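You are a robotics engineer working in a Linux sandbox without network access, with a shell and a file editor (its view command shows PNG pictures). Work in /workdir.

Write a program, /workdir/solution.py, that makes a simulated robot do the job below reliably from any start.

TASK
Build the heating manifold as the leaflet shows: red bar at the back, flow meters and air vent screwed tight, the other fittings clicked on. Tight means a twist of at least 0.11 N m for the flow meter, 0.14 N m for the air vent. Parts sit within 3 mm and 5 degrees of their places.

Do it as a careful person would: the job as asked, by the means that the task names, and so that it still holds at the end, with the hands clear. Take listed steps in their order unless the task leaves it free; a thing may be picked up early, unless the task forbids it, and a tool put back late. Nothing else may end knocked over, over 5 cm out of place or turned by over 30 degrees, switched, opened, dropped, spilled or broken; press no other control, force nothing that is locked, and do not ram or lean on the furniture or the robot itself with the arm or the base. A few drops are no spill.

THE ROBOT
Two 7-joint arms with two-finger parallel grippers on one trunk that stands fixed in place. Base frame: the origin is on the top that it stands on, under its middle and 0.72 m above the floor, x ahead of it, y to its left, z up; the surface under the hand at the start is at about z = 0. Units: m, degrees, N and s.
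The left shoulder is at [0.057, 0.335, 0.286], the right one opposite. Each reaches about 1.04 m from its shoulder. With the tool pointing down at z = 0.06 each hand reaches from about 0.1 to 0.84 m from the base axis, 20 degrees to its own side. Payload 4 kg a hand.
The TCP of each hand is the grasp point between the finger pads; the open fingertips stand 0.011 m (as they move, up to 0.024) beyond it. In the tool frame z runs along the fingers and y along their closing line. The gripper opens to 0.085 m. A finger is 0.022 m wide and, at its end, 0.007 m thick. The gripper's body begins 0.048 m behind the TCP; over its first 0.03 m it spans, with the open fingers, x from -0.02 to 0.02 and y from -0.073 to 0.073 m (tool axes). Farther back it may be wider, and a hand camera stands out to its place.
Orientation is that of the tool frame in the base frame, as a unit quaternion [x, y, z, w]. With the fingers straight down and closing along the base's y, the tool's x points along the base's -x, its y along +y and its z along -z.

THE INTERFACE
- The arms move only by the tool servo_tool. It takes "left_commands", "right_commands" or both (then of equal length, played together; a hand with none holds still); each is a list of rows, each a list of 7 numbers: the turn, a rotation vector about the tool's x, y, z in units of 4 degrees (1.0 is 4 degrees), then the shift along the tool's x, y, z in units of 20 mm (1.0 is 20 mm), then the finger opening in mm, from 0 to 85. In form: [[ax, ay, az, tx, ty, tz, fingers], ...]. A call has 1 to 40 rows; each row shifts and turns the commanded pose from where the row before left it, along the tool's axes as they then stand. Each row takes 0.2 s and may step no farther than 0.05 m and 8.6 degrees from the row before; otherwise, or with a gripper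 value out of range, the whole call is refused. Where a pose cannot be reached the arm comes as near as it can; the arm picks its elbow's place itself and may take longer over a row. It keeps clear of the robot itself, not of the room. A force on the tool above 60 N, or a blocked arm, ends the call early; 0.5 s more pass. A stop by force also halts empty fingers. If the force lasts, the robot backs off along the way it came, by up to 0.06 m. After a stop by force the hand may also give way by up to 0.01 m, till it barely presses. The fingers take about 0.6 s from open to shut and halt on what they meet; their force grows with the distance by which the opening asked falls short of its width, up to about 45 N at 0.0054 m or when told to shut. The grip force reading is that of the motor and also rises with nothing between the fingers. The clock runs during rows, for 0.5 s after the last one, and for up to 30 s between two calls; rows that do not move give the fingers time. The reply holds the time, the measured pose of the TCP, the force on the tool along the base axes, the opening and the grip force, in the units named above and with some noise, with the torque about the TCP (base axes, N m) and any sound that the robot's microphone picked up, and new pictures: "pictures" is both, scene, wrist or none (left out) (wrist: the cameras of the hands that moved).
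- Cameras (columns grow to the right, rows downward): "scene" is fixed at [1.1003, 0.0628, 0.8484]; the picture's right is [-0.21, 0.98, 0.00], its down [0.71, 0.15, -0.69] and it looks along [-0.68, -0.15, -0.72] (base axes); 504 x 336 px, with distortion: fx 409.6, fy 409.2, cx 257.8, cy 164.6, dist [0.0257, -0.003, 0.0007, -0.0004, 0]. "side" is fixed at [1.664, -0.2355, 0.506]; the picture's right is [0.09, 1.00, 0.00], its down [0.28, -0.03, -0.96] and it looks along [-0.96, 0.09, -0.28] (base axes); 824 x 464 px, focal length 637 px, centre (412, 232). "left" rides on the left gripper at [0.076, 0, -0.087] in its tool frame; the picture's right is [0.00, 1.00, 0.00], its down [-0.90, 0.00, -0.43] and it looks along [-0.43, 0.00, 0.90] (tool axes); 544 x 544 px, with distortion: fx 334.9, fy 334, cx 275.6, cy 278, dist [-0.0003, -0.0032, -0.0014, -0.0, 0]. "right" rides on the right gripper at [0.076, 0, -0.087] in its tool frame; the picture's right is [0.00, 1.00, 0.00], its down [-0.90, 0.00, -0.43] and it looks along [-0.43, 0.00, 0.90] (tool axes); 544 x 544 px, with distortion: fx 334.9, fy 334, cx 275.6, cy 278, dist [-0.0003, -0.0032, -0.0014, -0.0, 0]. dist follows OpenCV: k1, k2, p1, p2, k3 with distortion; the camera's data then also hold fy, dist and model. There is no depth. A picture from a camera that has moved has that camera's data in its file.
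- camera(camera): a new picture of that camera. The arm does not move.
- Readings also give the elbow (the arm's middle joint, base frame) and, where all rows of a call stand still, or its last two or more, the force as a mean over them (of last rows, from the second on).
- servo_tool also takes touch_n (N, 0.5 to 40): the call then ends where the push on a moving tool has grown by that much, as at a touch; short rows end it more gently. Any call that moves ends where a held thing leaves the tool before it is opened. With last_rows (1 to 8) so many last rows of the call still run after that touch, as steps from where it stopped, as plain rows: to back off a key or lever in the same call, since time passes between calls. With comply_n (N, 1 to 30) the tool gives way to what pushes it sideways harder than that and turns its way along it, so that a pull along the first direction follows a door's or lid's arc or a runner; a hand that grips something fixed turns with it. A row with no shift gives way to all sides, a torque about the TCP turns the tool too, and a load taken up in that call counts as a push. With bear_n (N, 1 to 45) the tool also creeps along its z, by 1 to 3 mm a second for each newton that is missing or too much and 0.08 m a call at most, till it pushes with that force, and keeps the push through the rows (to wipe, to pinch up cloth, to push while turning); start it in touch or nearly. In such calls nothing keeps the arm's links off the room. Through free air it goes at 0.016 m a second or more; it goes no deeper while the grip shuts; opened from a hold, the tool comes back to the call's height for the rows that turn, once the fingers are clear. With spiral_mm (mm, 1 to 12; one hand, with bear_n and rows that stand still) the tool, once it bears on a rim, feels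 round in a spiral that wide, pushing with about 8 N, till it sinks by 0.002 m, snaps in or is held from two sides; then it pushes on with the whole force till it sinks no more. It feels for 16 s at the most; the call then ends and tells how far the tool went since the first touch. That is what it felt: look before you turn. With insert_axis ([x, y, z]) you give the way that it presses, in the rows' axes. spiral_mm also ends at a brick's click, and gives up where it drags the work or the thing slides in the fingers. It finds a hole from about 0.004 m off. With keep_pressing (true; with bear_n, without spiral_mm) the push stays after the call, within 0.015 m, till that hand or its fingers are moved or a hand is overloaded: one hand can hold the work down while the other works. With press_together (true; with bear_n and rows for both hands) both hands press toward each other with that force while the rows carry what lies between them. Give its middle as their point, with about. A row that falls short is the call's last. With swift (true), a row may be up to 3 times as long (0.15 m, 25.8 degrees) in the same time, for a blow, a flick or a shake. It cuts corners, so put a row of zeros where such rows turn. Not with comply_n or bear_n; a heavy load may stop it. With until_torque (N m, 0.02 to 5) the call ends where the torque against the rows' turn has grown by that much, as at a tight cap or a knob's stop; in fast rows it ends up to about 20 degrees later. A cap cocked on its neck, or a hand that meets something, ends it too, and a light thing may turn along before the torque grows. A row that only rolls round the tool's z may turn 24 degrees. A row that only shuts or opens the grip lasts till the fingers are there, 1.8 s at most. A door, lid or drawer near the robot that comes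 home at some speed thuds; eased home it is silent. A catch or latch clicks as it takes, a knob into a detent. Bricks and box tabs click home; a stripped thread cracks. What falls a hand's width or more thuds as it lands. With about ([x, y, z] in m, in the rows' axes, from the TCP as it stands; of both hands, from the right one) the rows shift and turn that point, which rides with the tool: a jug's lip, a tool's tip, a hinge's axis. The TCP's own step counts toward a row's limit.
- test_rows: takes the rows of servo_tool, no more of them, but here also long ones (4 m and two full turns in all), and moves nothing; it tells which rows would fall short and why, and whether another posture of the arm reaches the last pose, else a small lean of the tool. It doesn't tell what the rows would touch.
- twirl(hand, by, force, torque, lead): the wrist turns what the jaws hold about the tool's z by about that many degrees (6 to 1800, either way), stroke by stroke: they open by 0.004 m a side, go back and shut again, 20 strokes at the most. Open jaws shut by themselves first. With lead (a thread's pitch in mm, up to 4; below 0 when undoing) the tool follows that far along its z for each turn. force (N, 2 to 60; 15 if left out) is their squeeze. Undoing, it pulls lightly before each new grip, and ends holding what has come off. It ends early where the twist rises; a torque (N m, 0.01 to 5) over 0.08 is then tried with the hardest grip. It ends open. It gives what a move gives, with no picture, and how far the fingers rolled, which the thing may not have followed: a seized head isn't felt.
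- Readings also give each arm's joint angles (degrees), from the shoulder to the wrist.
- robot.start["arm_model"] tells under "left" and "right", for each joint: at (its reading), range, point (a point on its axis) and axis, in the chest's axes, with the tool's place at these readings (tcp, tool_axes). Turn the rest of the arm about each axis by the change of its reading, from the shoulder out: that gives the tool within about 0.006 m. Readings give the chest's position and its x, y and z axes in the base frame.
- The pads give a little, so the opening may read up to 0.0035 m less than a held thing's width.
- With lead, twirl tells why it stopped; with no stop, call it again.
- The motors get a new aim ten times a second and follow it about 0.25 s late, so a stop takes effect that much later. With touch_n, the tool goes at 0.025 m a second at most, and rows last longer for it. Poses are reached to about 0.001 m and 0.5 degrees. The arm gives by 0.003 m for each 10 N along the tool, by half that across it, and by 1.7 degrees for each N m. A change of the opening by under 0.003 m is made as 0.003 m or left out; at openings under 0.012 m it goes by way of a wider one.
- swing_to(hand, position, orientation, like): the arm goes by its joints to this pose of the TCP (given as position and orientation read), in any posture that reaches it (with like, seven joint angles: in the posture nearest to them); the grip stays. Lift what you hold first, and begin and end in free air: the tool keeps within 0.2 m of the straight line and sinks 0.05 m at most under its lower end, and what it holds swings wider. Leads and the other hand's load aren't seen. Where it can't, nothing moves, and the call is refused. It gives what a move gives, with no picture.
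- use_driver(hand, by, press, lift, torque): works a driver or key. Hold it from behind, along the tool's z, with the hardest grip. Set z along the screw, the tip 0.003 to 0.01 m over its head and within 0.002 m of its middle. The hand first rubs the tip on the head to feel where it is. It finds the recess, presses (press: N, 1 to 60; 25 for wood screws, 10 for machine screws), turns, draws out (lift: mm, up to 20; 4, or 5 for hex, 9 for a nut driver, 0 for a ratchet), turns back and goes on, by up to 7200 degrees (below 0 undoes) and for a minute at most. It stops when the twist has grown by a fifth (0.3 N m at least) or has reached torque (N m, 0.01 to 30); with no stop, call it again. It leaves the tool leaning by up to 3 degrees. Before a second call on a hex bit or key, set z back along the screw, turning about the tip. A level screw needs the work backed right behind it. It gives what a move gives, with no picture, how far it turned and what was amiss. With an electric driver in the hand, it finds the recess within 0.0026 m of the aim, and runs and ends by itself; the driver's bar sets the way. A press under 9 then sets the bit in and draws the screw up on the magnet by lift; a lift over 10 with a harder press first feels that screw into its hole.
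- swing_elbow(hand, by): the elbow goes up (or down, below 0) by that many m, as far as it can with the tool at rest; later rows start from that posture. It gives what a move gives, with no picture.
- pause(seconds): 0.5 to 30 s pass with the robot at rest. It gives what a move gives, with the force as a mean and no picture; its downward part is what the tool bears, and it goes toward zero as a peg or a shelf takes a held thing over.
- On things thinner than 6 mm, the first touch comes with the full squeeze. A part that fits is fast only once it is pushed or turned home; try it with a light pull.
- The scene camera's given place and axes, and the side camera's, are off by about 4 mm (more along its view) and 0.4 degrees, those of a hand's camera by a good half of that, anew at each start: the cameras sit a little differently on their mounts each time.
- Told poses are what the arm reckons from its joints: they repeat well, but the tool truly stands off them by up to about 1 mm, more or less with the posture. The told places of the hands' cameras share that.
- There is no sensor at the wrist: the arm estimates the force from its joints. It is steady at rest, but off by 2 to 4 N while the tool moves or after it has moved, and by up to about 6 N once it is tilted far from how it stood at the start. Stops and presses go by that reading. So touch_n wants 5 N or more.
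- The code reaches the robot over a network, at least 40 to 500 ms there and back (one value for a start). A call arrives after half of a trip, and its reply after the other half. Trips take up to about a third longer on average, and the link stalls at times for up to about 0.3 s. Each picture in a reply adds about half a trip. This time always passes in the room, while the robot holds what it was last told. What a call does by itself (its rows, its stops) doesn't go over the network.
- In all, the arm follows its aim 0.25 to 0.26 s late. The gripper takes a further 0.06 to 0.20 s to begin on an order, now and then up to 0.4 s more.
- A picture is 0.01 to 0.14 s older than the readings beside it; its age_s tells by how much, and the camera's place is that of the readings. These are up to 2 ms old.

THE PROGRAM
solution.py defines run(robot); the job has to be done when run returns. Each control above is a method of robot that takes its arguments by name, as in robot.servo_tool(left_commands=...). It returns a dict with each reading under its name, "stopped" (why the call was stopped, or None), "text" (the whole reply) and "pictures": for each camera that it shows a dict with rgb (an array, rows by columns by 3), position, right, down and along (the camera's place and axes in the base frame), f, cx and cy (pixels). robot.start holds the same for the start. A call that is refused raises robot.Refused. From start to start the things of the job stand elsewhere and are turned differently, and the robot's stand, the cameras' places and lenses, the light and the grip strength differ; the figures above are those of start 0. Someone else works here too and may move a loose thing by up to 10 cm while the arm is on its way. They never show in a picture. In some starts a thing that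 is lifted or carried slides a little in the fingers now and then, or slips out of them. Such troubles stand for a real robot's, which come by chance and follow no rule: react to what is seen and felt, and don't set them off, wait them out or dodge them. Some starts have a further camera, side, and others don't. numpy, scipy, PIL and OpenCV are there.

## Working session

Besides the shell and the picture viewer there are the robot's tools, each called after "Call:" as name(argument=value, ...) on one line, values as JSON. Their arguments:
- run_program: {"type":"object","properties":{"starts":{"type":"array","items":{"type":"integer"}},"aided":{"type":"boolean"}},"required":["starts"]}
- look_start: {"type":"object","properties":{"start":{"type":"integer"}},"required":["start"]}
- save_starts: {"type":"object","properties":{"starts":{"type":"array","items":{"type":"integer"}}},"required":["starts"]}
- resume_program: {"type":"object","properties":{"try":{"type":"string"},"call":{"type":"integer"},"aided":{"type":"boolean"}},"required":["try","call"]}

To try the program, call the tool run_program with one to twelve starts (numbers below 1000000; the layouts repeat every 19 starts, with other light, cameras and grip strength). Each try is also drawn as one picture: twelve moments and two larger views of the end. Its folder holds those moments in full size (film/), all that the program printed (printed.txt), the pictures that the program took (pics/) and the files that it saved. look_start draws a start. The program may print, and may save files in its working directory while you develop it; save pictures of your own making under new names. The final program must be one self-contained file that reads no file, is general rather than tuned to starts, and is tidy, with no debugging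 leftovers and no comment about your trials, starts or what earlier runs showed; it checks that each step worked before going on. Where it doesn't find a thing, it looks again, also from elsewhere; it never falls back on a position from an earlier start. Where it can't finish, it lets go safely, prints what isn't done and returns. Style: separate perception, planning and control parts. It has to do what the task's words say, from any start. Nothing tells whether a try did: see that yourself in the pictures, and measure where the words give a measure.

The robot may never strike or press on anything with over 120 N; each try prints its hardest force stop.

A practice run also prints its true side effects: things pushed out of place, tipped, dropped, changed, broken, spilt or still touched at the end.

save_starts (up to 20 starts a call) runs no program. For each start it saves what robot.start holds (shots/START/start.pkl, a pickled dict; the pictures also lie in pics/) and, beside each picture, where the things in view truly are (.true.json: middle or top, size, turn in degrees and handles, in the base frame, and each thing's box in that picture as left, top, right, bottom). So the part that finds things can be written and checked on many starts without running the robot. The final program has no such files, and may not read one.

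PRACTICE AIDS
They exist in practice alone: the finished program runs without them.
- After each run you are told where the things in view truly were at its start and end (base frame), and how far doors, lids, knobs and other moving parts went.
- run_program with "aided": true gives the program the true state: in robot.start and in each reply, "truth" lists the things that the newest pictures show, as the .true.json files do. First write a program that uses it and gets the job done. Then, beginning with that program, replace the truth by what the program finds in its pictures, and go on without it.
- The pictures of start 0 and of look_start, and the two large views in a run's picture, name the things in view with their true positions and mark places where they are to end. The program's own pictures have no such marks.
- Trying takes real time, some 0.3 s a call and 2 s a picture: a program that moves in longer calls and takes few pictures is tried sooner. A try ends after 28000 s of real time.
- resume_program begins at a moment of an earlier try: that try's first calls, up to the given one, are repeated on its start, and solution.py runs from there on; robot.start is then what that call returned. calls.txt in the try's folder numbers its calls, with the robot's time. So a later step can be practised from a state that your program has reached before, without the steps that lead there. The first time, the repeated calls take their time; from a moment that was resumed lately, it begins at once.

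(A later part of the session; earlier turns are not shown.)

Call:
run_program(starts=[57,58,59,60,61,62,63,65,71,73,74,75], aided=true)

```text
start 57: the program ran to its end; ended at 2189 s after 707 calls; force stops 0; side effects: none; picture: runs/028_start57/film.png
truly, at the start (base frame, m): flow bar middle [0.447, 0.009, 0.056], turned 135.0 degrees; return bar middle [0.498, 0.06, 0.056], turned 135.0 degrees; bar clamp middle [0.608, -0.17, 0.031], turned 135.0 degrees; bar clamp middle [0.642, -0.204, 0.031], turned 135.0 degrees; bar clamp middle [0.676, -0.238, 0.031], turned 135.0 degrees; bar clamp middle [0.71, -0.272, 0.031], turned 135.0 degrees; flow meter middle [0.152, 0.067, 0.052], turned 135.0 degrees; valve actuator middle [0.494, -0.277, 0.044], turned 135.0 degrees; flow meter middle [0.108, 0.111, 0.052], turned 135.0 degrees; valve actuator middle [0.547, -0.33, 0.044], turned 135.0 degrees; flow meter middle [0.064, 0.155, 0.052], turned 135.0 degrees; valve actuator middle [0.547, -0.224, 0.044], turned 135.0 degrees; flow meter middle [0.2, 0.115, 0.052], turned 135.0 degrees; valve actuator middle [0.6, -0.277, 0.044], turned 135.0 degrees; dial thermometer middle [0.265, 0.187, 0.033], turned 135.0 degrees; red valve handle middle [0.675, -0.124, 0.028], turned 135.0 degrees
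truly, at the end (base frame, m): flow bar middle [0.328, -0.11, 0.066], turned 135.0 degrees; return bar middle [0.388, -0.051, 0.066], turned 135.0 degrees; bar clamp middle [0.286, 0.051, 0.076], turned 135.0 degrees; bar clamp middle [0.226, -0.009, 0.076], turned -45.0 degrees; bar clamp middle [0.443, -0.106, 0.076], turned -46.0 degrees; bar clamp middle [0.383, -0.166, 0.076], turned -45.0 degrees; flow meter middle [0.323, -0.105, 0.113], turned 138.0 degrees; valve actuator middle [0.312, 0.024, 0.106], turned 134.0 degrees; flow meter middle [0.287, -0.07, 0.113], turned -94.0 degrees; valve actuator middle [0.347, -0.011, 0.106], turned 129.0 degrees; flow meter middle [0.252, -0.034, 0.113], turned 136.0 degrees; valve actuator middle [0.383, -0.046, 0.106], turned 135.0 degrees; flow meter middle [0.358, -0.14, 0.113], turned 138.0 degrees; valve actuator middle [0.418, -0.081, 0.106], turned 135.0 degrees; dial thermometer middle [0.471, -0.134, 0.094], turned 134.0 degrees; red valve handle middle [0.441, -0.222, 0.1], turned 135.0 degrees
END t2189 real 3510 cpu 273 open 0

start 58: the program ran to its end; ended at 2191 s after 682 calls; force stops 0; side effects: none; picture: runs/028_start58/film.png
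truly, at the start (base frame, m): flow bar middle [0.483, -0.026, 0.056], turned 135.0 degrees; return bar middle [0.534, 0.025, 0.056], turned 135.0 degrees; bar clamp middle [0.643, -0.205, 0.031], turned 135.0 degrees; bar clamp middle [0.677, -0.239, 0.031], turned 135.0 degrees; bar clamp middle [0.711, -0.273, 0.031], turned 135.0 degrees; bar clamp middle [0.745, -0.307, 0.031], turned 135.0 degrees; flow meter middle [0.187, 0.032, 0.052], turned 135.0 degrees; valve actuator middle [0.529, -0.313, 0.044], turned 135.0 degrees; flow meter middle [0.144, 0.076, 0.052], turned 135.0 degrees; valve actuator middle [0.582, -0.366, 0.044], turned 135.0 degrees; flow meter middle [0.1, 0.119, 0.052], turned 135.0 degrees; valve actuator middle [0.582, -0.26, 0.044], turned 135.0 degrees; flow meter middle [0.235, 0.08, 0.052], turned 135.0 degrees; valve actuator middle [0.635, -0.313, 0.044], turned 135.0 degrees; dial thermometer middle [0.301, 0.152, 0.033], turned 135.0 degrees; red valve handle middle [0.711, -0.159, 0.028], turned 135.0 degrees
truly, at the end (base frame, m): flow bar middle [0.363, -0.146, 0.066], turned 135.0 degrees; return bar middle [0.423, -0.087, 0.066], turned 135.0 degrees; bar clamp middle [0.321, 0.015, 0.076], turned 135.0 degrees; bar clamp middle [0.262, -0.044, 0.076], turned -45.0 degrees; bar clamp middle [0.419, -0.201, 0.076], turned 135.0 degrees; bar clamp middle [0.664, -0.346, 0.031], turned 173.0 degrees; flow meter middle [0.358, -0.14, 0.113], turned 139.0 degrees; valve actuator middle [0.383, -0.046, 0.106], turned 52.0 degrees; flow meter middle [0.323, -0.105, 0.113], turned 138.0 degrees; valve actuator middle [0.347, -0.011, 0.106], turned 90.0 degrees; flow meter middle [0.287, -0.07, 0.113], turned 137.0 degrees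; valve actuator middle [0.454, -0.117, 0.106], turned 135.0 degrees; flow meter middle [0.394, -0.176, 0.113], turned 131.0 degrees; valve actuator middle [0.418, -0.081, 0.106], turned 91.0 degrees; dial thermometer middle [0.507, -0.169, 0.094], turned 131.0 degrees; red valve handle middle [0.476, -0.257, 0.1], turned 135.0 degrees
GIVEUP bar clamp at (-111, -42) mm on the plate t733
END t2191 real 3506 cpu 308 open 0

start 59: the program ran to its end; ended at 1654 s after 504 calls; force stops 0; side effects: none; picture: runs/028_start59/film.png
truly, at the start (base frame, m): flow bar middle [0.518, 0.009, 0.056], turned 135.0 degrees; return bar middle [0.569, 0.06, 0.056], turned 135.0 degrees; bar clamp middle [0.679, -0.17, 0.031], turned 135.0 degrees; bar clamp middle [0.713, -0.204, 0.031], turned 135.0 degrees; bar clamp middle [0.747, -0.238, 0.031], turned 135.0 degrees; bar clamp middle [0.781, -0.272, 0.031], turned 135.0 degrees; flow meter middle [0.223, 0.067, 0.052], turned 135.0 degrees; valve actuator middle [0.564, -0.277, 0.044], turned 135.0 degrees; flow meter middle [0.179, 0.111, 0.052], turned 135.0 degrees; valve actuator middle [0.617, -0.33, 0.044], turned 135.0 degrees; flow meter middle [0.135, 0.155, 0.052], turned 135.0 degrees; valve actuator middle [0.617, -0.224, 0.044], turned 135.0 degrees; flow meter middle [0.271, 0.115, 0.052], turned 135.0 degrees; valve actuator middle [0.67, -0.277, 0.044], turned 135.0 degrees; dial thermometer middle [0.336, 0.187, 0.033], turned 135.0 degrees; red valve handle middle [0.746, -0.124, 0.028], turned 135.0 degrees
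truly, at the end (base frame, m): flow bar middle [0.399, -0.111, 0.066], turned 135.0 degrees; return bar middle [0.458, -0.051, 0.066], turned 135.0 degrees; bar clamp middle [0.356, 0.051, 0.076], turned 135.0 degrees; bar clamp middle [0.297, -0.009, 0.076], turned 135.0 degrees; bar clamp middle [0.513, -0.106, 0.076], turned 135.0 degrees; bar clamp middle [0.454, -0.166, 0.076], turned 135.0 degrees; flow meter middle [0.394, -0.106, 0.113], turned 136.0 degrees; valve actuator middle [0.382, 0.025, 0.106], turned 136.0 degrees; flow meter middle [0.358, -0.07, 0.113], turned 137.0 degrees; valve actuator middle [0.417, -0.01, 0.106], turned 135.0 degrees; flow meter middle [0.323, -0.035, 0.113], turned 138.0 degrees; valve actuator middle [0.453, -0.045, 0.106], turned 136.0 degrees; flow meter middle [0.429, -0.141, 0.113], turned 137.0 degrees; valve actuator middle [0.488, -0.081, 0.106], turned 135.0 degrees; dial thermometer middle [0.542, -0.133, 0.094], turned 136.0 degrees; red valve handle middle [0.511, -0.223, 0.1], turned 135.0 degrees
GIVEUP air vent at (145, 0) mm on the flow bar t1213
END t1654 real 2737 cpu 110 open 0

start 60: the program ran to its end; ended at 1658 s after 554 calls; force stops 0; side effects: none; picture: runs/028_start60/film.png
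truly, at the start (base frame, m): flow bar middle [0.518, 0.01, 0.056], turned 135.0 degrees; return bar middle [0.569, 0.06, 0.056], turned 135.0 degrees; bar clamp middle [0.679, -0.17, 0.031], turned 135.0 degrees; bar clamp middle [0.713, -0.204, 0.031], turned 135.0 degrees; bar clamp middle [0.747, -0.238, 0.031], turned 135.0 degrees; bar clamp middle [0.781, -0.272, 0.031], turned 135.0 degrees; flow meter middle [0.223, 0.067, 0.052], turned 135.0 degrees; valve actuator middle [0.564, -0.277, 0.044], turned 135.0 degrees; flow meter middle [0.179, 0.111, 0.052], turned 135.0 degrees; valve actuator middle [0.617, -0.33, 0.044], turned 135.0 degrees; flow meter middle [0.135, 0.155, 0.052], turned 135.0 degrees; valve actuator middle [0.617, -0.224, 0.044], turned 135.0 degrees; flow meter middle [0.271, 0.115, 0.052], turned 135.0 degrees; valve actuator middle [0.67, -0.277, 0.044], turned 135.0 degrees; dial thermometer middle [0.336, 0.187, 0.033], turned 135.0 degrees; red valve handle middle [0.746, -0.124, 0.028], turned 135.0 degrees
truly, at the end (base frame, m): flow bar middle [0.399, -0.111, 0.066], turned 135.0 degrees; return bar middle [0.459, -0.051, 0.066], turned 135.0 degrees; bar clamp middle [0.357, 0.051, 0.076], turned -45.0 degrees; bar clamp middle [0.297, -0.009, 0.076], turned 135.0 degrees; bar clamp middle [0.514, -0.106, 0.076], turned -45.0 degrees; bar clamp middle [0.454, -0.166, 0.076], turned -45.0 degrees; flow meter middle [0.394, -0.105, 0.113], turned 131.0 degrees; valve actuator middle [0.382, 0.025, 0.106], turned 135.0 degrees; flow meter middle [0.359, -0.07, 0.113], turned 137.0 degrees; valve actuator middle [0.418, -0.011, 0.106], turned 134.0 degrees; flow meter middle [0.323, -0.035, 0.113], turned 137.0 degrees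; valve actuator middle [0.453, -0.046, 0.106], turned 135.0 degrees; flow meter middle [0.43, -0.14, 0.113], turned 137.0 degrees; valve actuator middle [0.489, -0.081, 0.106], turned 135.0 degrees; dial thermometer middle [0.542, -0.134, 0.094], turned 135.0 degrees; red valve handle middle [0.512, -0.222, 0.1], turned 135.0 degrees
END t1658 real 2794 cpu 117 open 0

start 61: the program ran to its end; ended at 257 s after 89 calls; force stops 0; side effects: none; picture: runs/028_start61/film.png
truly, at the start (base frame, m): flow bar middle [0.573, 0.14, 0.056], turned 90.0 degrees; return bar middle [0.645, 0.14, 0.056], turned 90.0 degrees; bar clamp middle [0.56, -0.1, 0.031], turned 90.0 degrees; bar clamp middle [0.56, -0.148, 0.031], turned 90.0 degrees; bar clamp middle [0.56, -0.196, 0.031], turned 90.0 degrees; bar clamp middle [0.56, -0.244, 0.031], turned 90.0 degrees; flow meter middle [0.405, 0.39, 0.052], turned 90.0 degrees; valve actuator middle [0.403, -0.095, 0.044], turned 90.0 degrees; flow meter middle [0.405, 0.452, 0.052], turned 90.0 degrees; valve actuator middle [0.403, -0.17, 0.044], turned 90.0 degrees; flow meter middle [0.405, 0.514, 0.052], turned 90.0 degrees; valve actuator middle [0.478, -0.095, 0.044], turned 90.0 degrees; flow meter middle [0.473, 0.39, 0.052], turned 90.0 degrees; valve actuator middle [0.478, -0.17, 0.044], turned 90.0 degrees; dial thermometer middle [0.57, 0.395, 0.033], turned 90.0 degrees; red valve handle middle [0.64, -0.115, 0.028], turned 90.0 degrees
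truly, at the end (base frame, m): flow bar middle [0.489, 0.141, 0.071], turned 90.0 degrees; return bar middle [0.645, 0.14, 0.056], turned 90.0 degrees; bar clamp middle [0.56, -0.1, 0.031], turned 90.0 degrees; bar clamp middle [0.56, -0.148, 0.031], turned 90.0 degrees; bar clamp middle [0.56, -0.196, 0.031], turned 90.0 degrees; bar clamp middle [0.56, -0.244, 0.031], turned 90.0 degrees; flow meter middle [0.405, 0.39, 0.052], turned 90.0 degrees; valve actuator middle [0.403, -0.095, 0.044], turned 90.0 degrees; flow meter middle [0.405, 0.452, 0.052], turned 90.0 degrees; valve actuator middle [0.403, -0.17, 0.044], turned 90.0 degrees; flow meter middle [0.405, 0.514, 0.052], turned 90.0 degrees; valve actuator middle [0.478, -0.095, 0.044], turned 90.0 degrees; flow meter middle [0.473, 0.39, 0.052], turned 90.0 degrees; valve actuator middle [0.478, -0.17, 0.044], turned 90.0 degrees; dial thermometer middle [0.57, 0.395, 0.033], turned 90.0 degrees; red valve handle middle [0.64, -0.115, 0.028], turned 90.0 degrees
GIVEUP flow bar at (0, 42) mm on the plate t244
END t257 real 369 cpu 28 open 19

start 62: the program ran to its end; ended at 1709 s after 553 calls; force stops 0; side effects: none; picture: runs/028_start62/film.png
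truly, at the start (base frame, m): flow bar middle [0.518, 0.009, 0.056], turned 135.0 degrees; return bar middle [0.569, 0.06, 0.056], turned 135.0 degrees; bar clamp middle [0.679, -0.17, 0.031], turned 135.0 degrees; bar clamp middle [0.713, -0.204, 0.031], turned 135.0 degrees; bar clamp middle [0.747, -0.238, 0.031], turned 135.0 degrees; bar clamp middle [0.781, -0.272, 0.031], turned 135.0 degrees; flow meter middle [0.223, 0.067, 0.052], turned 135.0 degrees; valve actuator middle [0.564, -0.277, 0.044], turned 135.0 degrees; flow meter middle [0.179, 0.111, 0.052], turned 135.0 degrees; valve actuator middle [0.617, -0.33, 0.044], turned 135.0 degrees; flow meter middle [0.135, 0.155, 0.052], turned 135.0 degrees; valve actuator middle [0.617, -0.224, 0.044], turned 135.0 degrees; flow meter middle [0.271, 0.115, 0.052], turned 135.0 degrees; valve actuator middle [0.67, -0.277, 0.044], turned 135.0 degrees; dial thermometer middle [0.336, 0.187, 0.033], turned 135.0 degrees; red valve handle middle [0.746, -0.124, 0.028], turned 135.0 degrees
truly, at the end (base frame, m): flow bar middle [0.4, -0.111, 0.066], turned 135.0 degrees; return bar middle [0.459, -0.051, 0.066], turned 135.0 degrees; bar clamp middle [0.297, -0.009, 0.076], turned -45.0 degrees; bar clamp middle [0.357, 0.051, 0.076], turned 135.0 degrees; bar clamp middle [0.514, -0.106, 0.076], turned 135.0 degrees; bar clamp middle [0.454, -0.166, 0.076], turned 135.0 degrees; flow meter middle [0.394, -0.106, 0.113], turned 137.0 degrees; valve actuator middle [0.382, 0.024, 0.106], turned 135.0 degrees; flow meter middle [0.359, -0.07, 0.113], turned 137.0 degrees; valve actuator middle [0.418, -0.011, 0.106], turned 135.0 degrees; flow meter middle [0.323, -0.035, 0.113], turned 136.0 degrees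; valve actuator middle [0.454, -0.046, 0.106], turned 135.0 degrees; flow meter middle [0.43, -0.141, 0.113], turned 137.0 degrees; valve actuator middle [0.489, -0.081, 0.106], turned 135.0 degrees; dial thermometer middle [0.542, -0.134, 0.094], turned 135.0 degrees; red valve handle middle [0.512, -0.222, 0.1], turned 135.0 degrees
END t1709 real 2873 cpu 160 open 0

start 63: the program ran to its end; ended at 5350 s after 1479 calls; force stops 0; side effects: none; picture: runs/028_start63/film.png
truly, at the start (base frame, m): flow bar middle [0.573, 0.14, 0.056], turned 90.0 degrees; return bar middle [0.645, 0.14, 0.056], turned 90.0 degrees; bar clamp middle [0.56, -0.1, 0.031], turned 90.0 degrees; bar clamp middle [0.56, -0.148, 0.031], turned 90.0 degrees; bar clamp middle [0.56, -0.196, 0.031], turned 90.0 degrees; bar clamp middle [0.56, -0.244, 0.031], turned 90.0 degrees; flow meter middle [0.405, 0.39, 0.052], turned 90.0 degrees; valve actuator middle [0.403, -0.095, 0.044], turned 90.0 degrees; flow meter middle [0.405, 0.452, 0.052], turned 90.0 degrees; valve actuator middle [0.403, -0.17, 0.044], turned 90.0 degrees; flow meter middle [0.405, 0.514, 0.052], turned 90.0 degrees; valve actuator middle [0.478, -0.095, 0.044], turned 90.0 degrees; flow meter middle [0.473, 0.39, 0.052], turned 90.0 degrees; valve actuator middle [0.478, -0.17, 0.044], turned 90.0 degrees; dial thermometer middle [0.57, 0.395, 0.033], turned 90.0 degrees; red valve handle middle [0.64, -0.115, 0.028], turned 90.0 degrees
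truly, at the end (base frame, m): flow bar middle [0.404, 0.141, 0.066], turned 90.0 degrees; return bar middle [0.488, 0.14, 0.066], turned 90.0 degrees; bar clamp middle [0.488, 0.284, 0.076], turned 90.0 degrees; bar clamp middle [0.404, 0.284, 0.076], turned -90.0 degrees; bar clamp middle [0.404, 0.062, 0.076], turned 90.0 degrees; bar clamp middle [0.533, -0.295, 0.02], turned 90.0 degrees; flow meter middle [0.254, 0.364, 0.013], turned 169.0 degrees; valve actuator middle [0.488, 0.247, 0.106], turned 90.0 degrees; flow meter middle [0.404, 0.148, 0.113], turned 93.0 degrees; valve actuator middle [0.488, 0.197, 0.106], turned 90.0 degrees; flow meter middle [0.404, 0.198, 0.113], turned 93.0 degrees; valve actuator middle [0.488, 0.147, 0.106], turned 90.0 degrees; flow meter middle [0.404, 0.098, 0.113], turned 92.0 degrees; valve actuator middle [0.488, 0.097, 0.106], turned 95.0 degrees; dial thermometer middle [0.489, 0.022, 0.094], turned 91.0 degrees; red valve handle middle [0.405, -0.018, 0.1], turned 91.0 degrees
GIVEUP bar clamp at (-111, -42) mm on the plate t2366
GIVEUP flow meter at (75, 0) mm on the flow bar t4550
END t5350 real 8544 cpu 3162 open 0

start 65: the program ran to its end; ended at 2135 s after 635 calls; force stops 0; side effects: none; picture: runs/028_start65/film.png
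truly, at the start (base frame, m): flow bar middle [0.573, 0.14, 0.056], turned 90.0 degrees; return bar middle [0.645, 0.14, 0.056], turned 90.0 degrees; bar clamp middle [0.56, -0.1, 0.031], turned 90.0 degrees; bar clamp middle [0.56, -0.148, 0.031], turned 90.0 degrees; bar clamp middle [0.56, -0.196, 0.031], turned 90.0 degrees; bar clamp middle [0.56, -0.244, 0.031], turned 90.0 degrees; flow meter middle [0.405, 0.39, 0.052], turned 90.0 degrees; valve actuator middle [0.403, -0.095, 0.044], turned 90.0 degrees; flow meter middle [0.405, 0.452, 0.052], turned 90.0 degrees; valve actuator middle [0.403, -0.17, 0.044], turned 90.0 degrees; flow meter middle [0.405, 0.514, 0.052], turned 90.0 degrees; valve actuator middle [0.478, -0.095, 0.044], turned 90.0 degrees; flow meter middle [0.473, 0.39, 0.052], turned 90.0 degrees; valve actuator middle [0.478, -0.17, 0.044], turned 90.0 degrees; dial thermometer middle [0.57, 0.395, 0.033], turned 90.0 degrees; red valve handle middle [0.64, -0.115, 0.028], turned 90.0 degrees
truly, at the end (base frame, m): flow bar middle [0.404, 0.141, 0.066], turned 90.0 degrees; return bar middle [0.488, 0.141, 0.066], turned 90.0 degrees; bar clamp middle [0.488, 0.284, 0.076], turned 90.0 degrees; bar clamp middle [0.404, 0.284, 0.076], turned 90.0 degrees; bar clamp middle [0.488, 0.062, 0.076], turned -90.0 degrees; bar clamp middle [0.404, 0.062, 0.076], turned -90.0 degrees; flow meter middle [0.404, 0.149, 0.113], turned 93.0 degrees; valve actuator middle [0.488, 0.249, 0.106], turned 89.0 degrees; flow meter middle [0.404, 0.199, 0.113], turned 93.0 degrees; valve actuator middle [0.488, 0.199, 0.106], turned 90.0 degrees; flow meter middle [0.404, 0.249, 0.113], turned 93.0 degrees; valve actuator middle [0.488, 0.149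, 0.106], turned 90.0 degrees; flow meter middle [0.404, 0.099, 0.113], turned 92.0 degrees; valve actuator middle [0.488, 0.099, 0.106], turned 90.0 degrees; dial thermometer middle [0.489, 0.024, 0.094], turned 85.0 degrees; red valve handle middle [0.404, -0.017, 0.1], turned 89.0 degrees
END t2135 real 3338 cpu 192 open 0

start 71: the program ran to its end; ended at 2623 s after 831 calls; force stops 0; side effects: none; picture: runs/028_start71/film.png
truly, at the start (base frame, m): flow bar middle [0.573, 0.14, 0.056], turned 90.0 degrees; return bar middle [0.645, 0.14, 0.056], turned 90.0 degrees; bar clamp middle [0.56, -0.1, 0.031], turned 90.0 degrees; bar clamp middle [0.56, -0.148, 0.031], turned 90.0 degrees; bar clamp middle [0.56, -0.196, 0.031], turned 90.0 degrees; bar clamp middle [0.56, -0.244, 0.031], turned 90.0 degrees; flow meter middle [0.405, 0.39, 0.052], turned 90.0 degrees; valve actuator middle [0.403, -0.095, 0.044], turned 90.0 degrees; flow meter middle [0.405, 0.452, 0.052], turned 90.0 degrees; valve actuator middle [0.403, -0.17, 0.044], turned 90.0 degrees; flow meter middle [0.405, 0.514, 0.052], turned 90.0 degrees; valve actuator middle [0.478, -0.095, 0.044], turned 90.0 degrees; flow meter middle [0.473, 0.39, 0.052], turned 90.0 degrees; valve actuator middle [0.478, -0.17, 0.044], turned 90.0 degrees; dial thermometer middle [0.57, 0.395, 0.033], turned 90.0 degrees; red valve handle middle [0.64, -0.115, 0.028], turned 90.0 degrees
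truly, at the end (base frame, m): flow bar middle [0.404, 0.141, 0.066], turned 90.0 degrees; return bar middle [0.488, 0.14, 0.066], turned 90.0 degrees; bar clamp middle [0.404, 0.284, 0.076], turned -90.0 degrees; bar clamp middle [0.404, 0.062, 0.076], turned -90.0 degrees; bar clamp middle [0.545, -0.1, 0.027], turned 178.0 degrees; bar clamp middle [0.488, 0.285, 0.076], turned 90.0 degrees; flow meter middle [0.404, 0.148, 0.113], turned 91.0 degrees; valve actuator middle [0.488, 0.198, 0.106], turned 90.0 degrees; flow meter middle [0.403, 0.198, 0.113], turned 91.0 degrees; valve actuator middle [0.488, 0.148, 0.106], turned 0.0 degrees; flow meter middle [0.403, 0.248, 0.113], turned -78.0 degrees; valve actuator middle [0.488, 0.248, 0.106], turned 91.0 degrees; flow meter middle [0.404, 0.098, 0.113], turned 92.0 degrees; valve actuator middle [0.488, 0.098, 0.106], turned 90.0 degrees; dial thermometer middle [0.489, 0.023, 0.094], turned 90.0 degrees; red valve handle middle [0.404, -0.018, 0.1], turned 89.0 degrees
GIVEUP bar clamp at (-111, -42) mm on the plate t906
END t2622 real 4135 cpu 449 open 0

start 73: the program ran to its end; ended at 2387 s after 780 calls; force stops 0; side effects: none; picture: runs/028_start73/film.png
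truly, at the start (base frame, m): flow bar middle [0.523, 0.09, 0.056], turned 90.0 degrees; return bar middle [0.595, 0.09, 0.056], turned 90.0 degrees; bar clamp middle [0.51, -0.15, 0.031], turned 90.0 degrees; bar clamp middle [0.51, -0.198, 0.031], turned 90.0 degrees; bar clamp middle [0.51, -0.246, 0.031], turned 90.0 degrees; bar clamp middle [0.51, -0.294, 0.031], turned 90.0 degrees; flow meter middle [0.355, 0.34, 0.052], turned 90.0 degrees; valve actuator middle [0.353, -0.145, 0.044], turned 90.0 degrees; flow meter middle [0.355, 0.402, 0.052], turned 90.0 degrees; valve actuator middle [0.353, -0.22, 0.044], turned 90.0 degrees; flow meter middle [0.355, 0.464, 0.052], turned 90.0 degrees; valve actuator middle [0.428, -0.145, 0.044], turned 90.0 degrees; flow meter middle [0.423, 0.34, 0.052], turned 90.0 degrees; valve actuator middle [0.428, -0.22, 0.044], turned 90.0 degrees; dial thermometer middle [0.52, 0.345, 0.033], turned 90.0 degrees; red valve handle middle [0.59, -0.165, 0.028], turned 90.0 degrees
truly, at the end (base frame, m): flow bar middle [0.354, 0.092, 0.066], turned 90.0 degrees; return bar middle [0.438, 0.091, 0.066], turned 90.0 degrees; bar clamp middle [0.438, 0.235, 0.076], turned -89.0 degrees; bar clamp middle [0.354, 0.013, 0.076], turned -90.0 degrees; bar clamp middle [0.354, 0.235, 0.076], turned 90.0 degrees; bar clamp middle [0.438, 0.013, 0.076], turned 90.0 degrees; flow meter middle [0.354, 0.1, 0.113], turned 92.0 degrees; valve actuator middle [0.398, 0.212, 0.05], turned -71.0 degrees; flow meter middle [0.354, 0.15, 0.113], turned 91.0 degrees; valve actuator middle [0.438, 0.148, 0.106], turned 81.0 degrees; flow meter middle [0.353, 0.2, 0.113], turned 91.0 degrees; valve actuator middle [0.438, 0.098, 0.106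], turned 90.0 degrees; flow meter middle [0.354, 0.05, 0.113], turned 92.0 degrees; valve actuator middle [0.438, 0.048, 0.106], turned 124.0 degrees; dial thermometer middle [0.439, -0.027, 0.094], turned 83.0 degrees; red valve handle middle [0.354, -0.066, 0.1], turned 91.0 degrees
GIVEUP valve actuator at (75, 0) mm on the return bar t2182
END t2387 real 3708 cpu 432 open 0

start 74: the program ran to its end; ended at 1784 s after 569 calls; force stops 0; side effects: none; picture: runs/028_start74/film.png
truly, at the start (base frame, m): flow bar middle [0.518, 0.009, 0.056], turned 135.0 degrees; return bar middle [0.569, 0.06, 0.056], turned 135.0 degrees; bar clamp middle [0.679, -0.17, 0.031], turned 135.0 degrees; bar clamp middle [0.713, -0.204, 0.031], turned 135.0 degrees; bar clamp middle [0.747, -0.238, 0.031], turned 135.0 degrees; bar clamp middle [0.781, -0.272, 0.031], turned 135.0 degrees; flow meter middle [0.223, 0.067, 0.052], turned 135.0 degrees; valve actuator middle [0.564, -0.277, 0.044], turned 135.0 degrees; flow meter middle [0.179, 0.111, 0.052], turned 135.0 degrees; valve actuator middle [0.617, -0.33, 0.044], turned 135.0 degrees; flow meter middle [0.135, 0.155, 0.052], turned 135.0 degrees; valve actuator middle [0.617, -0.224, 0.044], turned 135.0 degrees; flow meter middle [0.271, 0.115, 0.052], turned 135.0 degrees; valve actuator middle [0.67, -0.277, 0.044], turned 135.0 degrees; dial thermometer middle [0.336, 0.187, 0.033], turned 135.0 degrees; red valve handle middle [0.746, -0.124, 0.028], turned 135.0 degrees
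truly, at the end (base frame, m): flow bar middle [0.399, -0.111, 0.066], turned 135.0 degrees; return bar middle [0.458, -0.05, 0.066], turned 135.0 degrees; bar clamp middle [0.357, 0.051, 0.076], turned -45.0 degrees; bar clamp middle [0.297, -0.009, 0.076], turned -45.0 degrees; bar clamp middle [0.514, -0.106, 0.076], turned -45.0 degrees; bar clamp middle [0.454, -0.166, 0.076], turned 135.0 degrees; flow meter middle [0.394, -0.106, 0.113], turned 138.0 degrees; valve actuator middle [0.381, 0.025, 0.106], turned 135.0 degrees; flow meter middle [0.358, -0.07, 0.113], turned 137.0 degrees; valve actuator middle [0.417, -0.01, 0.106], turned 135.0 degrees; flow meter middle [0.323, -0.035, 0.113], turned 138.0 degrees; valve actuator middle [0.453, -0.045, 0.106], turned 135.0 degrees; flow meter middle [0.429, -0.141, 0.113], turned 136.0 degrees; valve actuator middle [0.488, -0.08, 0.106], turned 135.0 degrees; dial thermometer middle [0.541, -0.133, 0.094], turned 135.0 degrees; red valve handle middle [0.512, -0.223, 0.1], turned 134.0 degrees
END t1784 real 3000 cpu 160 open 0

start 75: the program ran to its end; ended at 1682 s after 556 calls; force stops 0; side effects: none; picture: runs/028_start75/film.png
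truly, at the start (base frame, m): flow bar middle [0.573, 0.14, 0.056], turned 90.0 degrees; return bar middle [0.645, 0.14, 0.056], turned 90.0 degrees; bar clamp middle [0.56, -0.1, 0.031], turned 90.0 degrees; bar clamp middle [0.56, -0.148, 0.031], turned 90.0 degrees; bar clamp middle [0.56, -0.196, 0.031], turned 90.0 degrees; bar clamp middle [0.56, -0.244, 0.031], turned 90.0 degrees; flow meter middle [0.405, 0.39, 0.052], turned 90.0 degrees; valve actuator middle [0.403, -0.095, 0.044], turned 90.0 degrees; flow meter middle [0.405, 0.452, 0.052], turned 90.0 degrees; valve actuator middle [0.403, -0.17, 0.044], turned 90.0 degrees; flow meter middle [0.405, 0.514, 0.052], turned 90.0 degrees; valve actuator middle [0.478, -0.095, 0.044], turned 90.0 degrees; flow meter middle [0.473, 0.39, 0.052], turned 90.0 degrees; valve actuator middle [0.478, -0.17, 0.044], turned 90.0 degrees; dial thermometer middle [0.57, 0.395, 0.033], turned 90.0 degrees; red valve handle middle [0.64, -0.115, 0.028], turned 90.0 degrees
truly, at the end (base frame, m): flow bar middle [0.404, 0.141, 0.066], turned 90.0 degrees; return bar middle [0.488, 0.14, 0.066], turned 90.0 degrees; bar clamp middle [0.488, 0.284, 0.076], turned 90.0 degrees; bar clamp middle [0.404, 0.284, 0.076], turned 90.0 degrees; bar clamp middle [0.488, 0.062, 0.076], turned 90.0 degrees; bar clamp middle [0.404, 0.062, 0.076], turned -90.0 degrees; flow meter middle [0.404, 0.148, 0.113], turned 91.0 degrees; valve actuator middle [0.488, 0.247, 0.106], turned 90.0 degrees; flow meter middle [0.404, 0.198, 0.113], turned 92.0 degrees; valve actuator middle [0.488, 0.197, 0.106], turned 90.0 degrees; flow meter middle [0.404, 0.248, 0.113], turned 93.0 degrees; valve actuator middle [0.488, 0.147,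 0.106], turned 90.0 degrees; flow meter middle [0.404, 0.098, 0.113], turned 92.0 degrees; valve actuator middle [0.488, 0.097, 0.106], turned 90.0 degrees; dial thermometer middle [0.489, 0.022, 0.094], turned 90.0 degrees; red valve handle middle [0.405, -0.018, 0.1], turned 90.0 degrees
END t1682 real 2781 cpu 85 open 0
```

```bash
cd /workdir && python dev/drops.py 028
```

```text
start57 t145.8 OK   flow bar | P the right arm was stopped: stopped in row 7 (right hand): th P
start57 t273.2 OK   return bar | P DROP7 P
start57 t584.0 OK   flow meter | P DROP3 P
start57 t897.1 OK   flow meter | P DROP7 P*3
start57 t1785.7 OK   dial thermometer | P DROP5 P
start57 t1888.9 OK   red valve handle | P DROP4 P the right arm was stopped: stopped in row 13 (right hand): t P
start57 t2061.8 OK   blue valve handle | P the right arm was stopped: stopped in row 14 (right hand): t P
start58 t324.9 OK   bar clamp | P DROP5 P
start58 t447.5 OK   bar clamp | P DROP11 P
start58 t564.6 FAIL bar clamp | P*2 unreach*8
start58 t1517.8 OK   valve actuator | P the right arm was stopped: stopped in row 6 (right hand): th P the right arm was stopped: stopped in row 7 (right hand): th P*3
start58 t1951.7 OK   dial thermometer | P DROP4 P
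start59 t346.2 OK   bar clamp | P notthere P
start59 t1135.6 FAIL air vent | P DROP12 unreach*7
start60 t206.3 OK   return bar | P DROP5 P
start60 t463.0 OK   bar clamp | P DROP6 P
start60 t1308.6 OK   valve actuator | P DROP4 P
start61 t146.4 FAIL flow bar | P the left arm was stopped: stopped in row 13 (left hand): the unreach*7
start62 t258.5 OK   bar clamp | P met P
start62 t363.8 OK   bar clamp | P DROP7 P
start62 t1582.5 OK   blue valve handle | P DROP8 P
start63 t149.5 OK   flow bar | P DROP6 P
start63 t344.7 OK   bar clamp | P DROP8 P
start63 t511.2 OK   bar clamp | P DROP3 P
start63 t676.8 OK   bar clamp | P DROP9 P
start63 t949.7 FAIL bar clamp | unseen*8
start63 t2537.1 OK   flow meter | P DROP7 P
start63 t3197.9 FAIL flow meter | unseen*8
start63 t5014.0 OK   dial thermometer | P DROP3 P
start63 t5209.9 OK   blue valve handle | P DROP8 P
start65 t295.8 OK   bar clamp | P DROP8 P
start65 t462.6 OK   bar clamp | P DROP5 P
start65 t629.7 OK   bar clamp | P DROP4 P
start65 t1593.9 OK   valve actuator | P DROP8 P
start65 t1869.5 OK   dial thermometer | P DROP4 P
start71 t268.9 OK   bar clamp | P DROP4 P met P
start71 t517.7 OK   bar clamp | P DROP12 P
start71 t661.6 OK   bar clamp | P*2
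start71 t812.1 FAIL bar clamp | P unreach*8
start71 t1174.8 OK   flow meter | P DROP3 P
start71 t1365.7 OK   flow meter | P DROP3 P X does not come free P*3
start71 t2001.8 OK   valve actuator | P DROP7 P*2
start71 t2289.4 OK   valve actuator | P DROP4 P
start73 t274.6 OK   bar clamp | P notthere P
start73 t467.5 OK   bar clamp | P DROP11 P*3
start73 t763.4 OK   bar clamp | P DROP9 P
start73 t1282.3 OK   flow meter | P DROP4 P
start73 t1474.0 OK   air vent | P DROP5 P
start73 t1664.2 OK   valve actuator | P DROP7 P*3 the right arm was stopped: stopped in row 6 (right hand): th P
start73 t2090.1 FAIL valve actuator | P the right arm was stopped: stopped in row 27 (right hand): t unreach*7
start74 t414.1 OK   bar clamp | P DROP4 P
start74 t923.4 OK   flow meter | P DROP3 P
start74 t1116.7 OK   air vent | P DROP5 P
start74 t1358.1 OK   valve actuator | P DROP4 P
start75 t1024.8 OK   air vent | P DROP10 P
start75 t1562.1 OK   blue valve handle | P DROP6 P
[(('air vent', False), 1), (('air vent', True), 3), (('bar clamp', True), 15), (('blue valve handle', True), 3), (('dial thermometer', True), 4), (('flow bar', True), 1), (('flow meter', True), 7), (('red valve handle', True), 1), (('return bar', True), 2), (('valve actuator', True), 6)]
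```

```bash
cd /workdir && grep -h "MISHAP the .* arm was stopped" runs/028_*/log.txt | cut -c1-220; cat dev/f.sh; . dev/f.sh; f 028_start61 146 250 230 | head -60
```

```text
!! MISHAP the right arm was stopped: stopped in row 7 (right hand): the held thing left the tool; the commanded pose is now the measured one t188
!! MISHAP the right arm was stopped: stopped in row 13 (right hand): the held thing left the tool; the commanded pose is now the measured one t1971
!! MISHAP the right arm was stopped: stopped in row 14 (right hand): the held thing left the tool; the commanded pose is now the measured one t2081
!! MISHAP the right arm was stopped: stopped in row 6 (right hand): the held thing left the tool; the commanded pose is now the measured one t1536
!! MISHAP the right arm was stopped: stopped in row 7 (right hand): the held thing left the tool; the commanded pose is now the measured one t1597
!! MISHAP the left arm was stopped: stopped in row 13 (left hand): the held thing left the tool; the commanded pose is now the measured one t209
!! MISHAP the right arm was stopped: stopped in row 6 (right hand): the held thing left the tool; the commanded pose is now the measured one t1906
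!! MISHAP the right arm was stopped: stopped in row 27 (right hand): the held thing left the tool; the commanded pose is now the measured one t2111
f () 
{ 
    awk -v a=$2 -v b=$3 '{ if (match($0,/ t[0-9]+/)) t=substr($0,RSTART+2,RLENGTH-2)+0; if (t>=a && t<=b) print }' runs/$1/log.txt | sed 's/q\[[^]]*\]//; s/the commanded pose is now the measured one//' | cut -c1-${4:-190}
}
    r t146 1r pictures (-340.1,-76.0,259.7|-179.8|-0.1,-0.1) F[ 1.1 -0.1  1.3] g85.2  
  DET flow bar 2.0s (1.9,-133.9,36.0|-0.5|-0.0,-0.0)0.81
  DET return bar 1.9s (1.2,-206.0,36.0|-0.5|-0.0,0.0)0.72
  DET bar clamp 0.7s (-414.3,-117.4,18.0|179.2|-0.0,0.0)0.91 (-366.3,-118.1,18.0|179.3|-0.0,0.0)0.91 (-318.4,-118.7,18.0|179.1|-0.0,0.0)0.88 (-270.5,-118.9,18.0|179.3|-0.0,0.0)0.86
  DET flow meter 0.7s (220.0,32.2,20.0|0.0|-0.0,-0.0)0.80 (219.6,-35.9,20.0|0.0|-0.0,-0.0)0.78 (282.0,31.7,20.0|-0.0|0.0,-0.0)0.72 (344.0,31.2,20.0|-0.0|0.0,-0.0)0.66
  DET air vent 0.7s (281.6,-36.2,20.0|-0.0|0.0,-0.0)0.58
  DET valve actuator 0.7s (-264.6,-37.2,18.0|-0.0|0.0,-0.0)0.90 (-339.4,-36.5,18.0|0.0|0.0,-0.0)0.89 (-338.5,38.4,18.0|0.0|0.0,-0.0)0.88 (-263.8,37.5,18.0|-0.0|0.0,-0.0)0.85
  DET dial thermometer 1.1s (223.6,-132.9,20.0|0.0|0.0,0.0)0.69 (304.0,-133.4,20.0|0.0|0.0,0.0)0.67 (-335.4,-39.0,20.0|0.0|0.0,-0.0)0.55 (-264.4,-38.7,20.0|-0.0|0.0,-0.0)0.54 (119.2,-138.4,20.0|0.0|-0.0,0.0)0.45 (-334.2,31.6,20.0|
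  DET red valve handle 3.1s (-286.5,-198.9,18.0|-0.1|-0.0,0.0)0.71 (-157.6,36.7,18.0|-0.2|-0.0,0.0)0.43
  DET blue valve handle 3.2s (-366.5,-198.1,18.0|0.0|-0.0,0.0)0.70
== flow bar at (0, 42) mm on the plate t146.4 real 240
    r t163 4r  (-350.3,-90.5,260.0|-179.8|-0.1,-0.1) F[0.3 1.  0.5] g85.2  
    r t165 6r  (-350.1,-89.9,385.1|-179.8|-0.1,-0.1) F[ 1.4 -1.5  0.5] g85.2  
    r t171 27r  (-772.3,61.8,385.1|121.8|0.1,0.0) F[ 2.2 -1.1  1.8] g85.2  
    l t173 3r  (437.0,53.2,385.2|-147.1|0.4,0.0) F[-0.9  0.1 -0.2] g85.2  
    l t177 20r  (225.0,-89.5,259.2|-179.8|-0.1,-0.1) F[ 0.6 -0.3 -0.2] g85.2  
    l t184 29r  (-110.4,38.0,164.1|-0.8|-0.0,-0.2) F[1.  0.6 0.2] g85.2  
    l t185 1r pictures (-110.3,38.0,164.1|-0.8|-0.0,-0.2) F[0.9 0.6 0.1] g85.2  
    l t188 11r  (50.0,34.8,160.0|-0.9|0.0,0.3) F[0.3 0.4 0.1] g85.2  
    l t189 1r pictures (49.9,34.7,160.0|-0.9|0.0,0.3) F[0.3 0.4 0.2] g85.2  
  LOC plate+0 (3.2,-5.9,18.0|-0.5|-0.0,-0.0) d[-0.8  0.6  0. ] s0.91
  LOC plate+0 (3.2,-5.9,18.0|-0.5|-0.0,-0.0) d[-0.  0.  0.] s0.91
    l t191 1r  (49.9,34.7,159.9|-0.9|0.0,0.3) F[0.4 0.4 0.3] g48.5  
    l t195 13r  (-22.9,-133.9,117.9|-0.3|-0.1,-0.1) F[0.6 0.2 0.1] g48.5  
    l t196 1r pictures (-22.9,-133.9,118.1|-0.3|-0.1,-0.1) F[0.6 0.1 0.1] g48.5  
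  LOC flow bar+0 (1.8,-133.8,36.4|-0.4|-0.0,-0.0) d[-0.1  0.1  0.4] s0.79 err[0.2 0.  0.4] tilt 0/0
    l t199 13r touch_n (-23.4,-133.6,69.5|-0.3|-0.1,-0.1) F[0.6 0.6 0.7] g48.5  
    l t200 1r pictures (-23.4,-133.7,69.8|-0.3|-0.1,-0.1) F[0.7 0.6 0.7] g48.5  
  LOC flow bar+0 (2.1,-133.8,36.3|-0.4|-0.0,-0.0) d[ 0.3 -0.   0.3] s0.76 err[0.5 0.  0.3] tilt 0/0
    l t203 1r  (-23.4,-133.7,69.8|-0.6|-0.1,-0.1) F[1.5 1.7 1.8] g31.9  
    l t204 1r pictures (-23.4,-133.6,69.8|-0.6|-0.1,-0.1) F[0.8 1.3 0.6] g31.9  
  GRIP flow bar (2.3,-133.8,36.0|-0.5|-0.0,-0.0) d[0.2 0.1 0. ] s0.76 err[-0.3  0.1 -0. ] tilt 0/0
    l t206 4r touch_n (-23.7,-133.5,84.2|-0.6|-0.1,-0.1) F[-0.7  0.1 -7.2] g31.9  
    l t209 16r  (-21.9,8.3,143.8|-0.8|0.1,0.1) F[-0.5 -0.1 -1.3] g0.0  stopped in row 13 (left hand): the held thing left the tool; 
!! MISHAP the left arm was stopped: stopped in row 13 (left hand): the held thing left the tool;  t209
Trouble: the left arm was stopped: stopped in row 13 (left hand): the held thing left the tool; .
    l t211 1r  (-22.0,8.3,143.9|-0.8|0.2,-0.0) F[-0.4 -0.4 -1.1] g7.9  
    l t213 7r  (-21.8,8.5,183.9|-0.8|0.1,0.1) F[-0.1 -0.4  0. ] g7.9  
== flow bar at (0, 42) mm on the plate t214.3 real 324
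    l t217 7r  (-66.4,7.5,229.9|-0.4|0.2,0.1) F[ 0.4  0.9 -0.1] g7.9  
    l t218 1r  (-66.2,7.4,230.0|0.2|-0.2,0.0) F[-0.2  0.6 -0.2] g85.2  
    l t220 1r pictures (-66.2,7.4,230.1|0.2|-0.2,0.0) F[ 0.   0.5 -0.2] g85.2  
    l t222 7r  (3.6,8.2,229.5|-0.3|0.2,0.1) F[-1.   0.2 -0.1] g85.2  
    l t223 1r pictures (3.6,8.1,229.6|-0.3|0.1,0.1) F[-1.1 -0.1 -0.1] g85.2  
    l t225 7r  (73.6,8.4,230.2|-0.3|0.2,0.1) F[ 0.   0.5 -0.9] g85.2  
    l t226 1r pictures (73.6,8.4,230.1|-0.3|0.2,0.1) F[ 0.   0.4 -1. ] g85.2  
  LOC return bar+0 (1.4,-205.4,36.0|-0.9|-0.0,-0.0) d[0.2 0.6 0. ] s0.73 err[0.4 0.7 0. ] tilt 0/0
  LOC flow meter+0 (220.7,32.3,20.0|-0.0|-0.0,-0.0) d[ 0.6  0.1 -0. ] s0.80 err[ 0.  -0.2  0.1] tilt 0/0
  LOC flow meter+0 (220.1,-35.8,20.0|0.0|-0.0,0.0) d[0.5 0.1 0. ] s0.72 err[-0.1 -0.2  0.1] tilt 0/0
  LOC flow meter+0 (282.8,31.8,20.0|-0.0|0.0,-0.0) d[ 0.7  0.1 -0. ] s0.67 err[ 0.1 -0.2  0.1] tilt 0/0
  LOC flow meter+0 (345.0,31.5,20.0|-0.0|0.0,-0.0) d[ 1.   0.3 -0. ] s0.46 err[ 0.3 -0.   0.1] tilt 0/0
  LOC air vent+0 (282.8,-36.5,19.9|-0.0|0.0,0.0) d[ 1.2 -0.4 -0.1] s0.65
  LOC dial thermometer+0 (224.3,-132.9,20.0|-0.0|0.0,-0.0) d[ 0.7  0.  -0. ] s0.58 err[-0.2 -0.3 -0.1] tilt 0/0
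  LOC dial thermometer+0 (304.5,-133.4,20.0|0.0|0.0,-0.0) d[ 0.4  0.1 -0. ] s0.63 err[80.  -0.8 -0.1] tilt 0/0
  DET flow bar 2.1s
!! MISHAP the flow bar cannot be reached t226
Trouble: the flow bar cannot be reached.
== flow bar at (0, 42) mm on the plate t237.2 real 352
!! MISHAP the flow bar cannot be reached t237
Trouble: the flow bar cannot be reached.
```

```bash
cd /workdir && grep -E "ASTRAY|NOTE|PLAN|CANNOT" runs/028_start61/log.txt | cut -c1-260 | head; cat dev/run.py; ls runs/028_start61/pics | tail -5
```

```text
  PLAN fit flow bar t0>0 w32/48.0 left part(1.9,-133.9,36.0|-0.5|-0.0,-0.0) tool(-23.1,-133.7,69.3|-0.5|-0.0,-0.0) aim(-20.5,35.8,79.3|-0.7|-0.0,0.0) cost 20 0.1s
  ASTRAY flow bar 8.8s (3.3,-32.7,61.0|-0.6|-0.5,-61.2)0.58/704 t61 err[-0.1 -0.3 -0.3] tilt 61/61 (3.3,-32.7,61.0|-0.6|-0.5,-61.2)0.58/703 t61 err[-0.1 -0.3 -0.3] tilt 61/61 (3.3,-32.6,61.2|179.2|-0.5,-61.3)0.54/673 t61 err[64.3 -0.8 -0.3] tilt 61/61
  NOTE flow bar (3.3,-32.7,61.0|-0.6|-0.5,-61.2) t61 err[-0.1 -0.3 -0.3] tilt 61/61
  NOPLAN flow bar (3.3,-32.7,61.0|-0.6|-0.5,-61.2) t61 1 places {'final': False} 0.3s
  NOPLAN flow bar (3.3,-32.7,61.0|-0.6|-0.5,-61.2) t61 1 places {'final': False} 0.2s
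  NOPLAN flow bar (3.3,-32.7,61.0|-0.6|-0.5,-61.2) t61 1 places {'final': False} 0.2s
  NOPLAN flow bar (3.3,-32.7,61.0|-0.6|-0.5,-61.2) t61 1 places {'final': False} 0.2s
  NOPLAN flow bar (3.3,-32.7,61.0|-0.6|-0.5,-61.2) t61 1 places {'final': False} 0.2s
  NOPLAN flow bar (3.3,-32.7,61.0|-0.6|-0.5,-61.2) t61 1 places {'final': False} 0.2s
  NOPLAN flow bar (3.3,-32.7,61.0|-0.6|-0.5,-61.2) t61 1 places {'final': False} 0.2s
exec(open('/workdir/dev/pv.py').read())
KINDS={s.kind.name:s.kind for s in SEATS}; KINDS['plate']=PLATE
class Run:
    def __init__(s,name):
        s.dir=f'/workdir/runs/{name}'; d=pickle.load(open(s.dir+'/looks.pkl','rb')); s.looks=d['looks']; s.F=d['frame']; s.arms=d['arms']
        pics=[os.path.basename(p)[:-4] for p in glob.glob(s.dir+'/pics/*.png')]
        s.pics=sorted([p for p in pics if not p.startswith('000') and ('left' in p or 'right' in p)],key=lambda p:int(p.split('_')[0]))[-len(s.looks):]
    def view(s,i):
        l=s.looks[i]; p=loadpic(f'{s.dir}/pics/{s.pics[i]}.png'); lever,mount=s.arms[l['side']]
        told=camera_pose(p); told[:3,3]=l['pose'][:3,3]-told[:3,:3]@np.array(lever)
        v=View(p,told,np.eye(4) if mount is None else mount,[(hand_shape(round(l['gap'])),l['pose'])]); v.tool=l['pose']; v.truth=l['truth']; v.t=l['t']; v.gap=l['gap']; return v
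    def at(s,t): return s.view(int(np.argmin([abs(l['t']-t) for l in s.looks])))
    def drops(s): return pickle.load(open(s.dir+'/drops.pkl','rb'))
def plain(v,s=1): return draw(v,[],s)
def crop(im,v,p,half=110,s=1):
    c=(v.project(np.array(p,float))[0]*s).astype(int); h=int(half*s)
    im=cv2.copyMakeBorder(im,h,h,h,h,cv2.BORDER_CONSTANT); c=np.clip(c,0,np.array(im.shape[1::-1])-2*h)
    return im[c[1]:c[1]+2*h,c[0]:c[0]+2*h]
103_left.png
105_left.json
105_left.png
107_left.json
107_left.png
```

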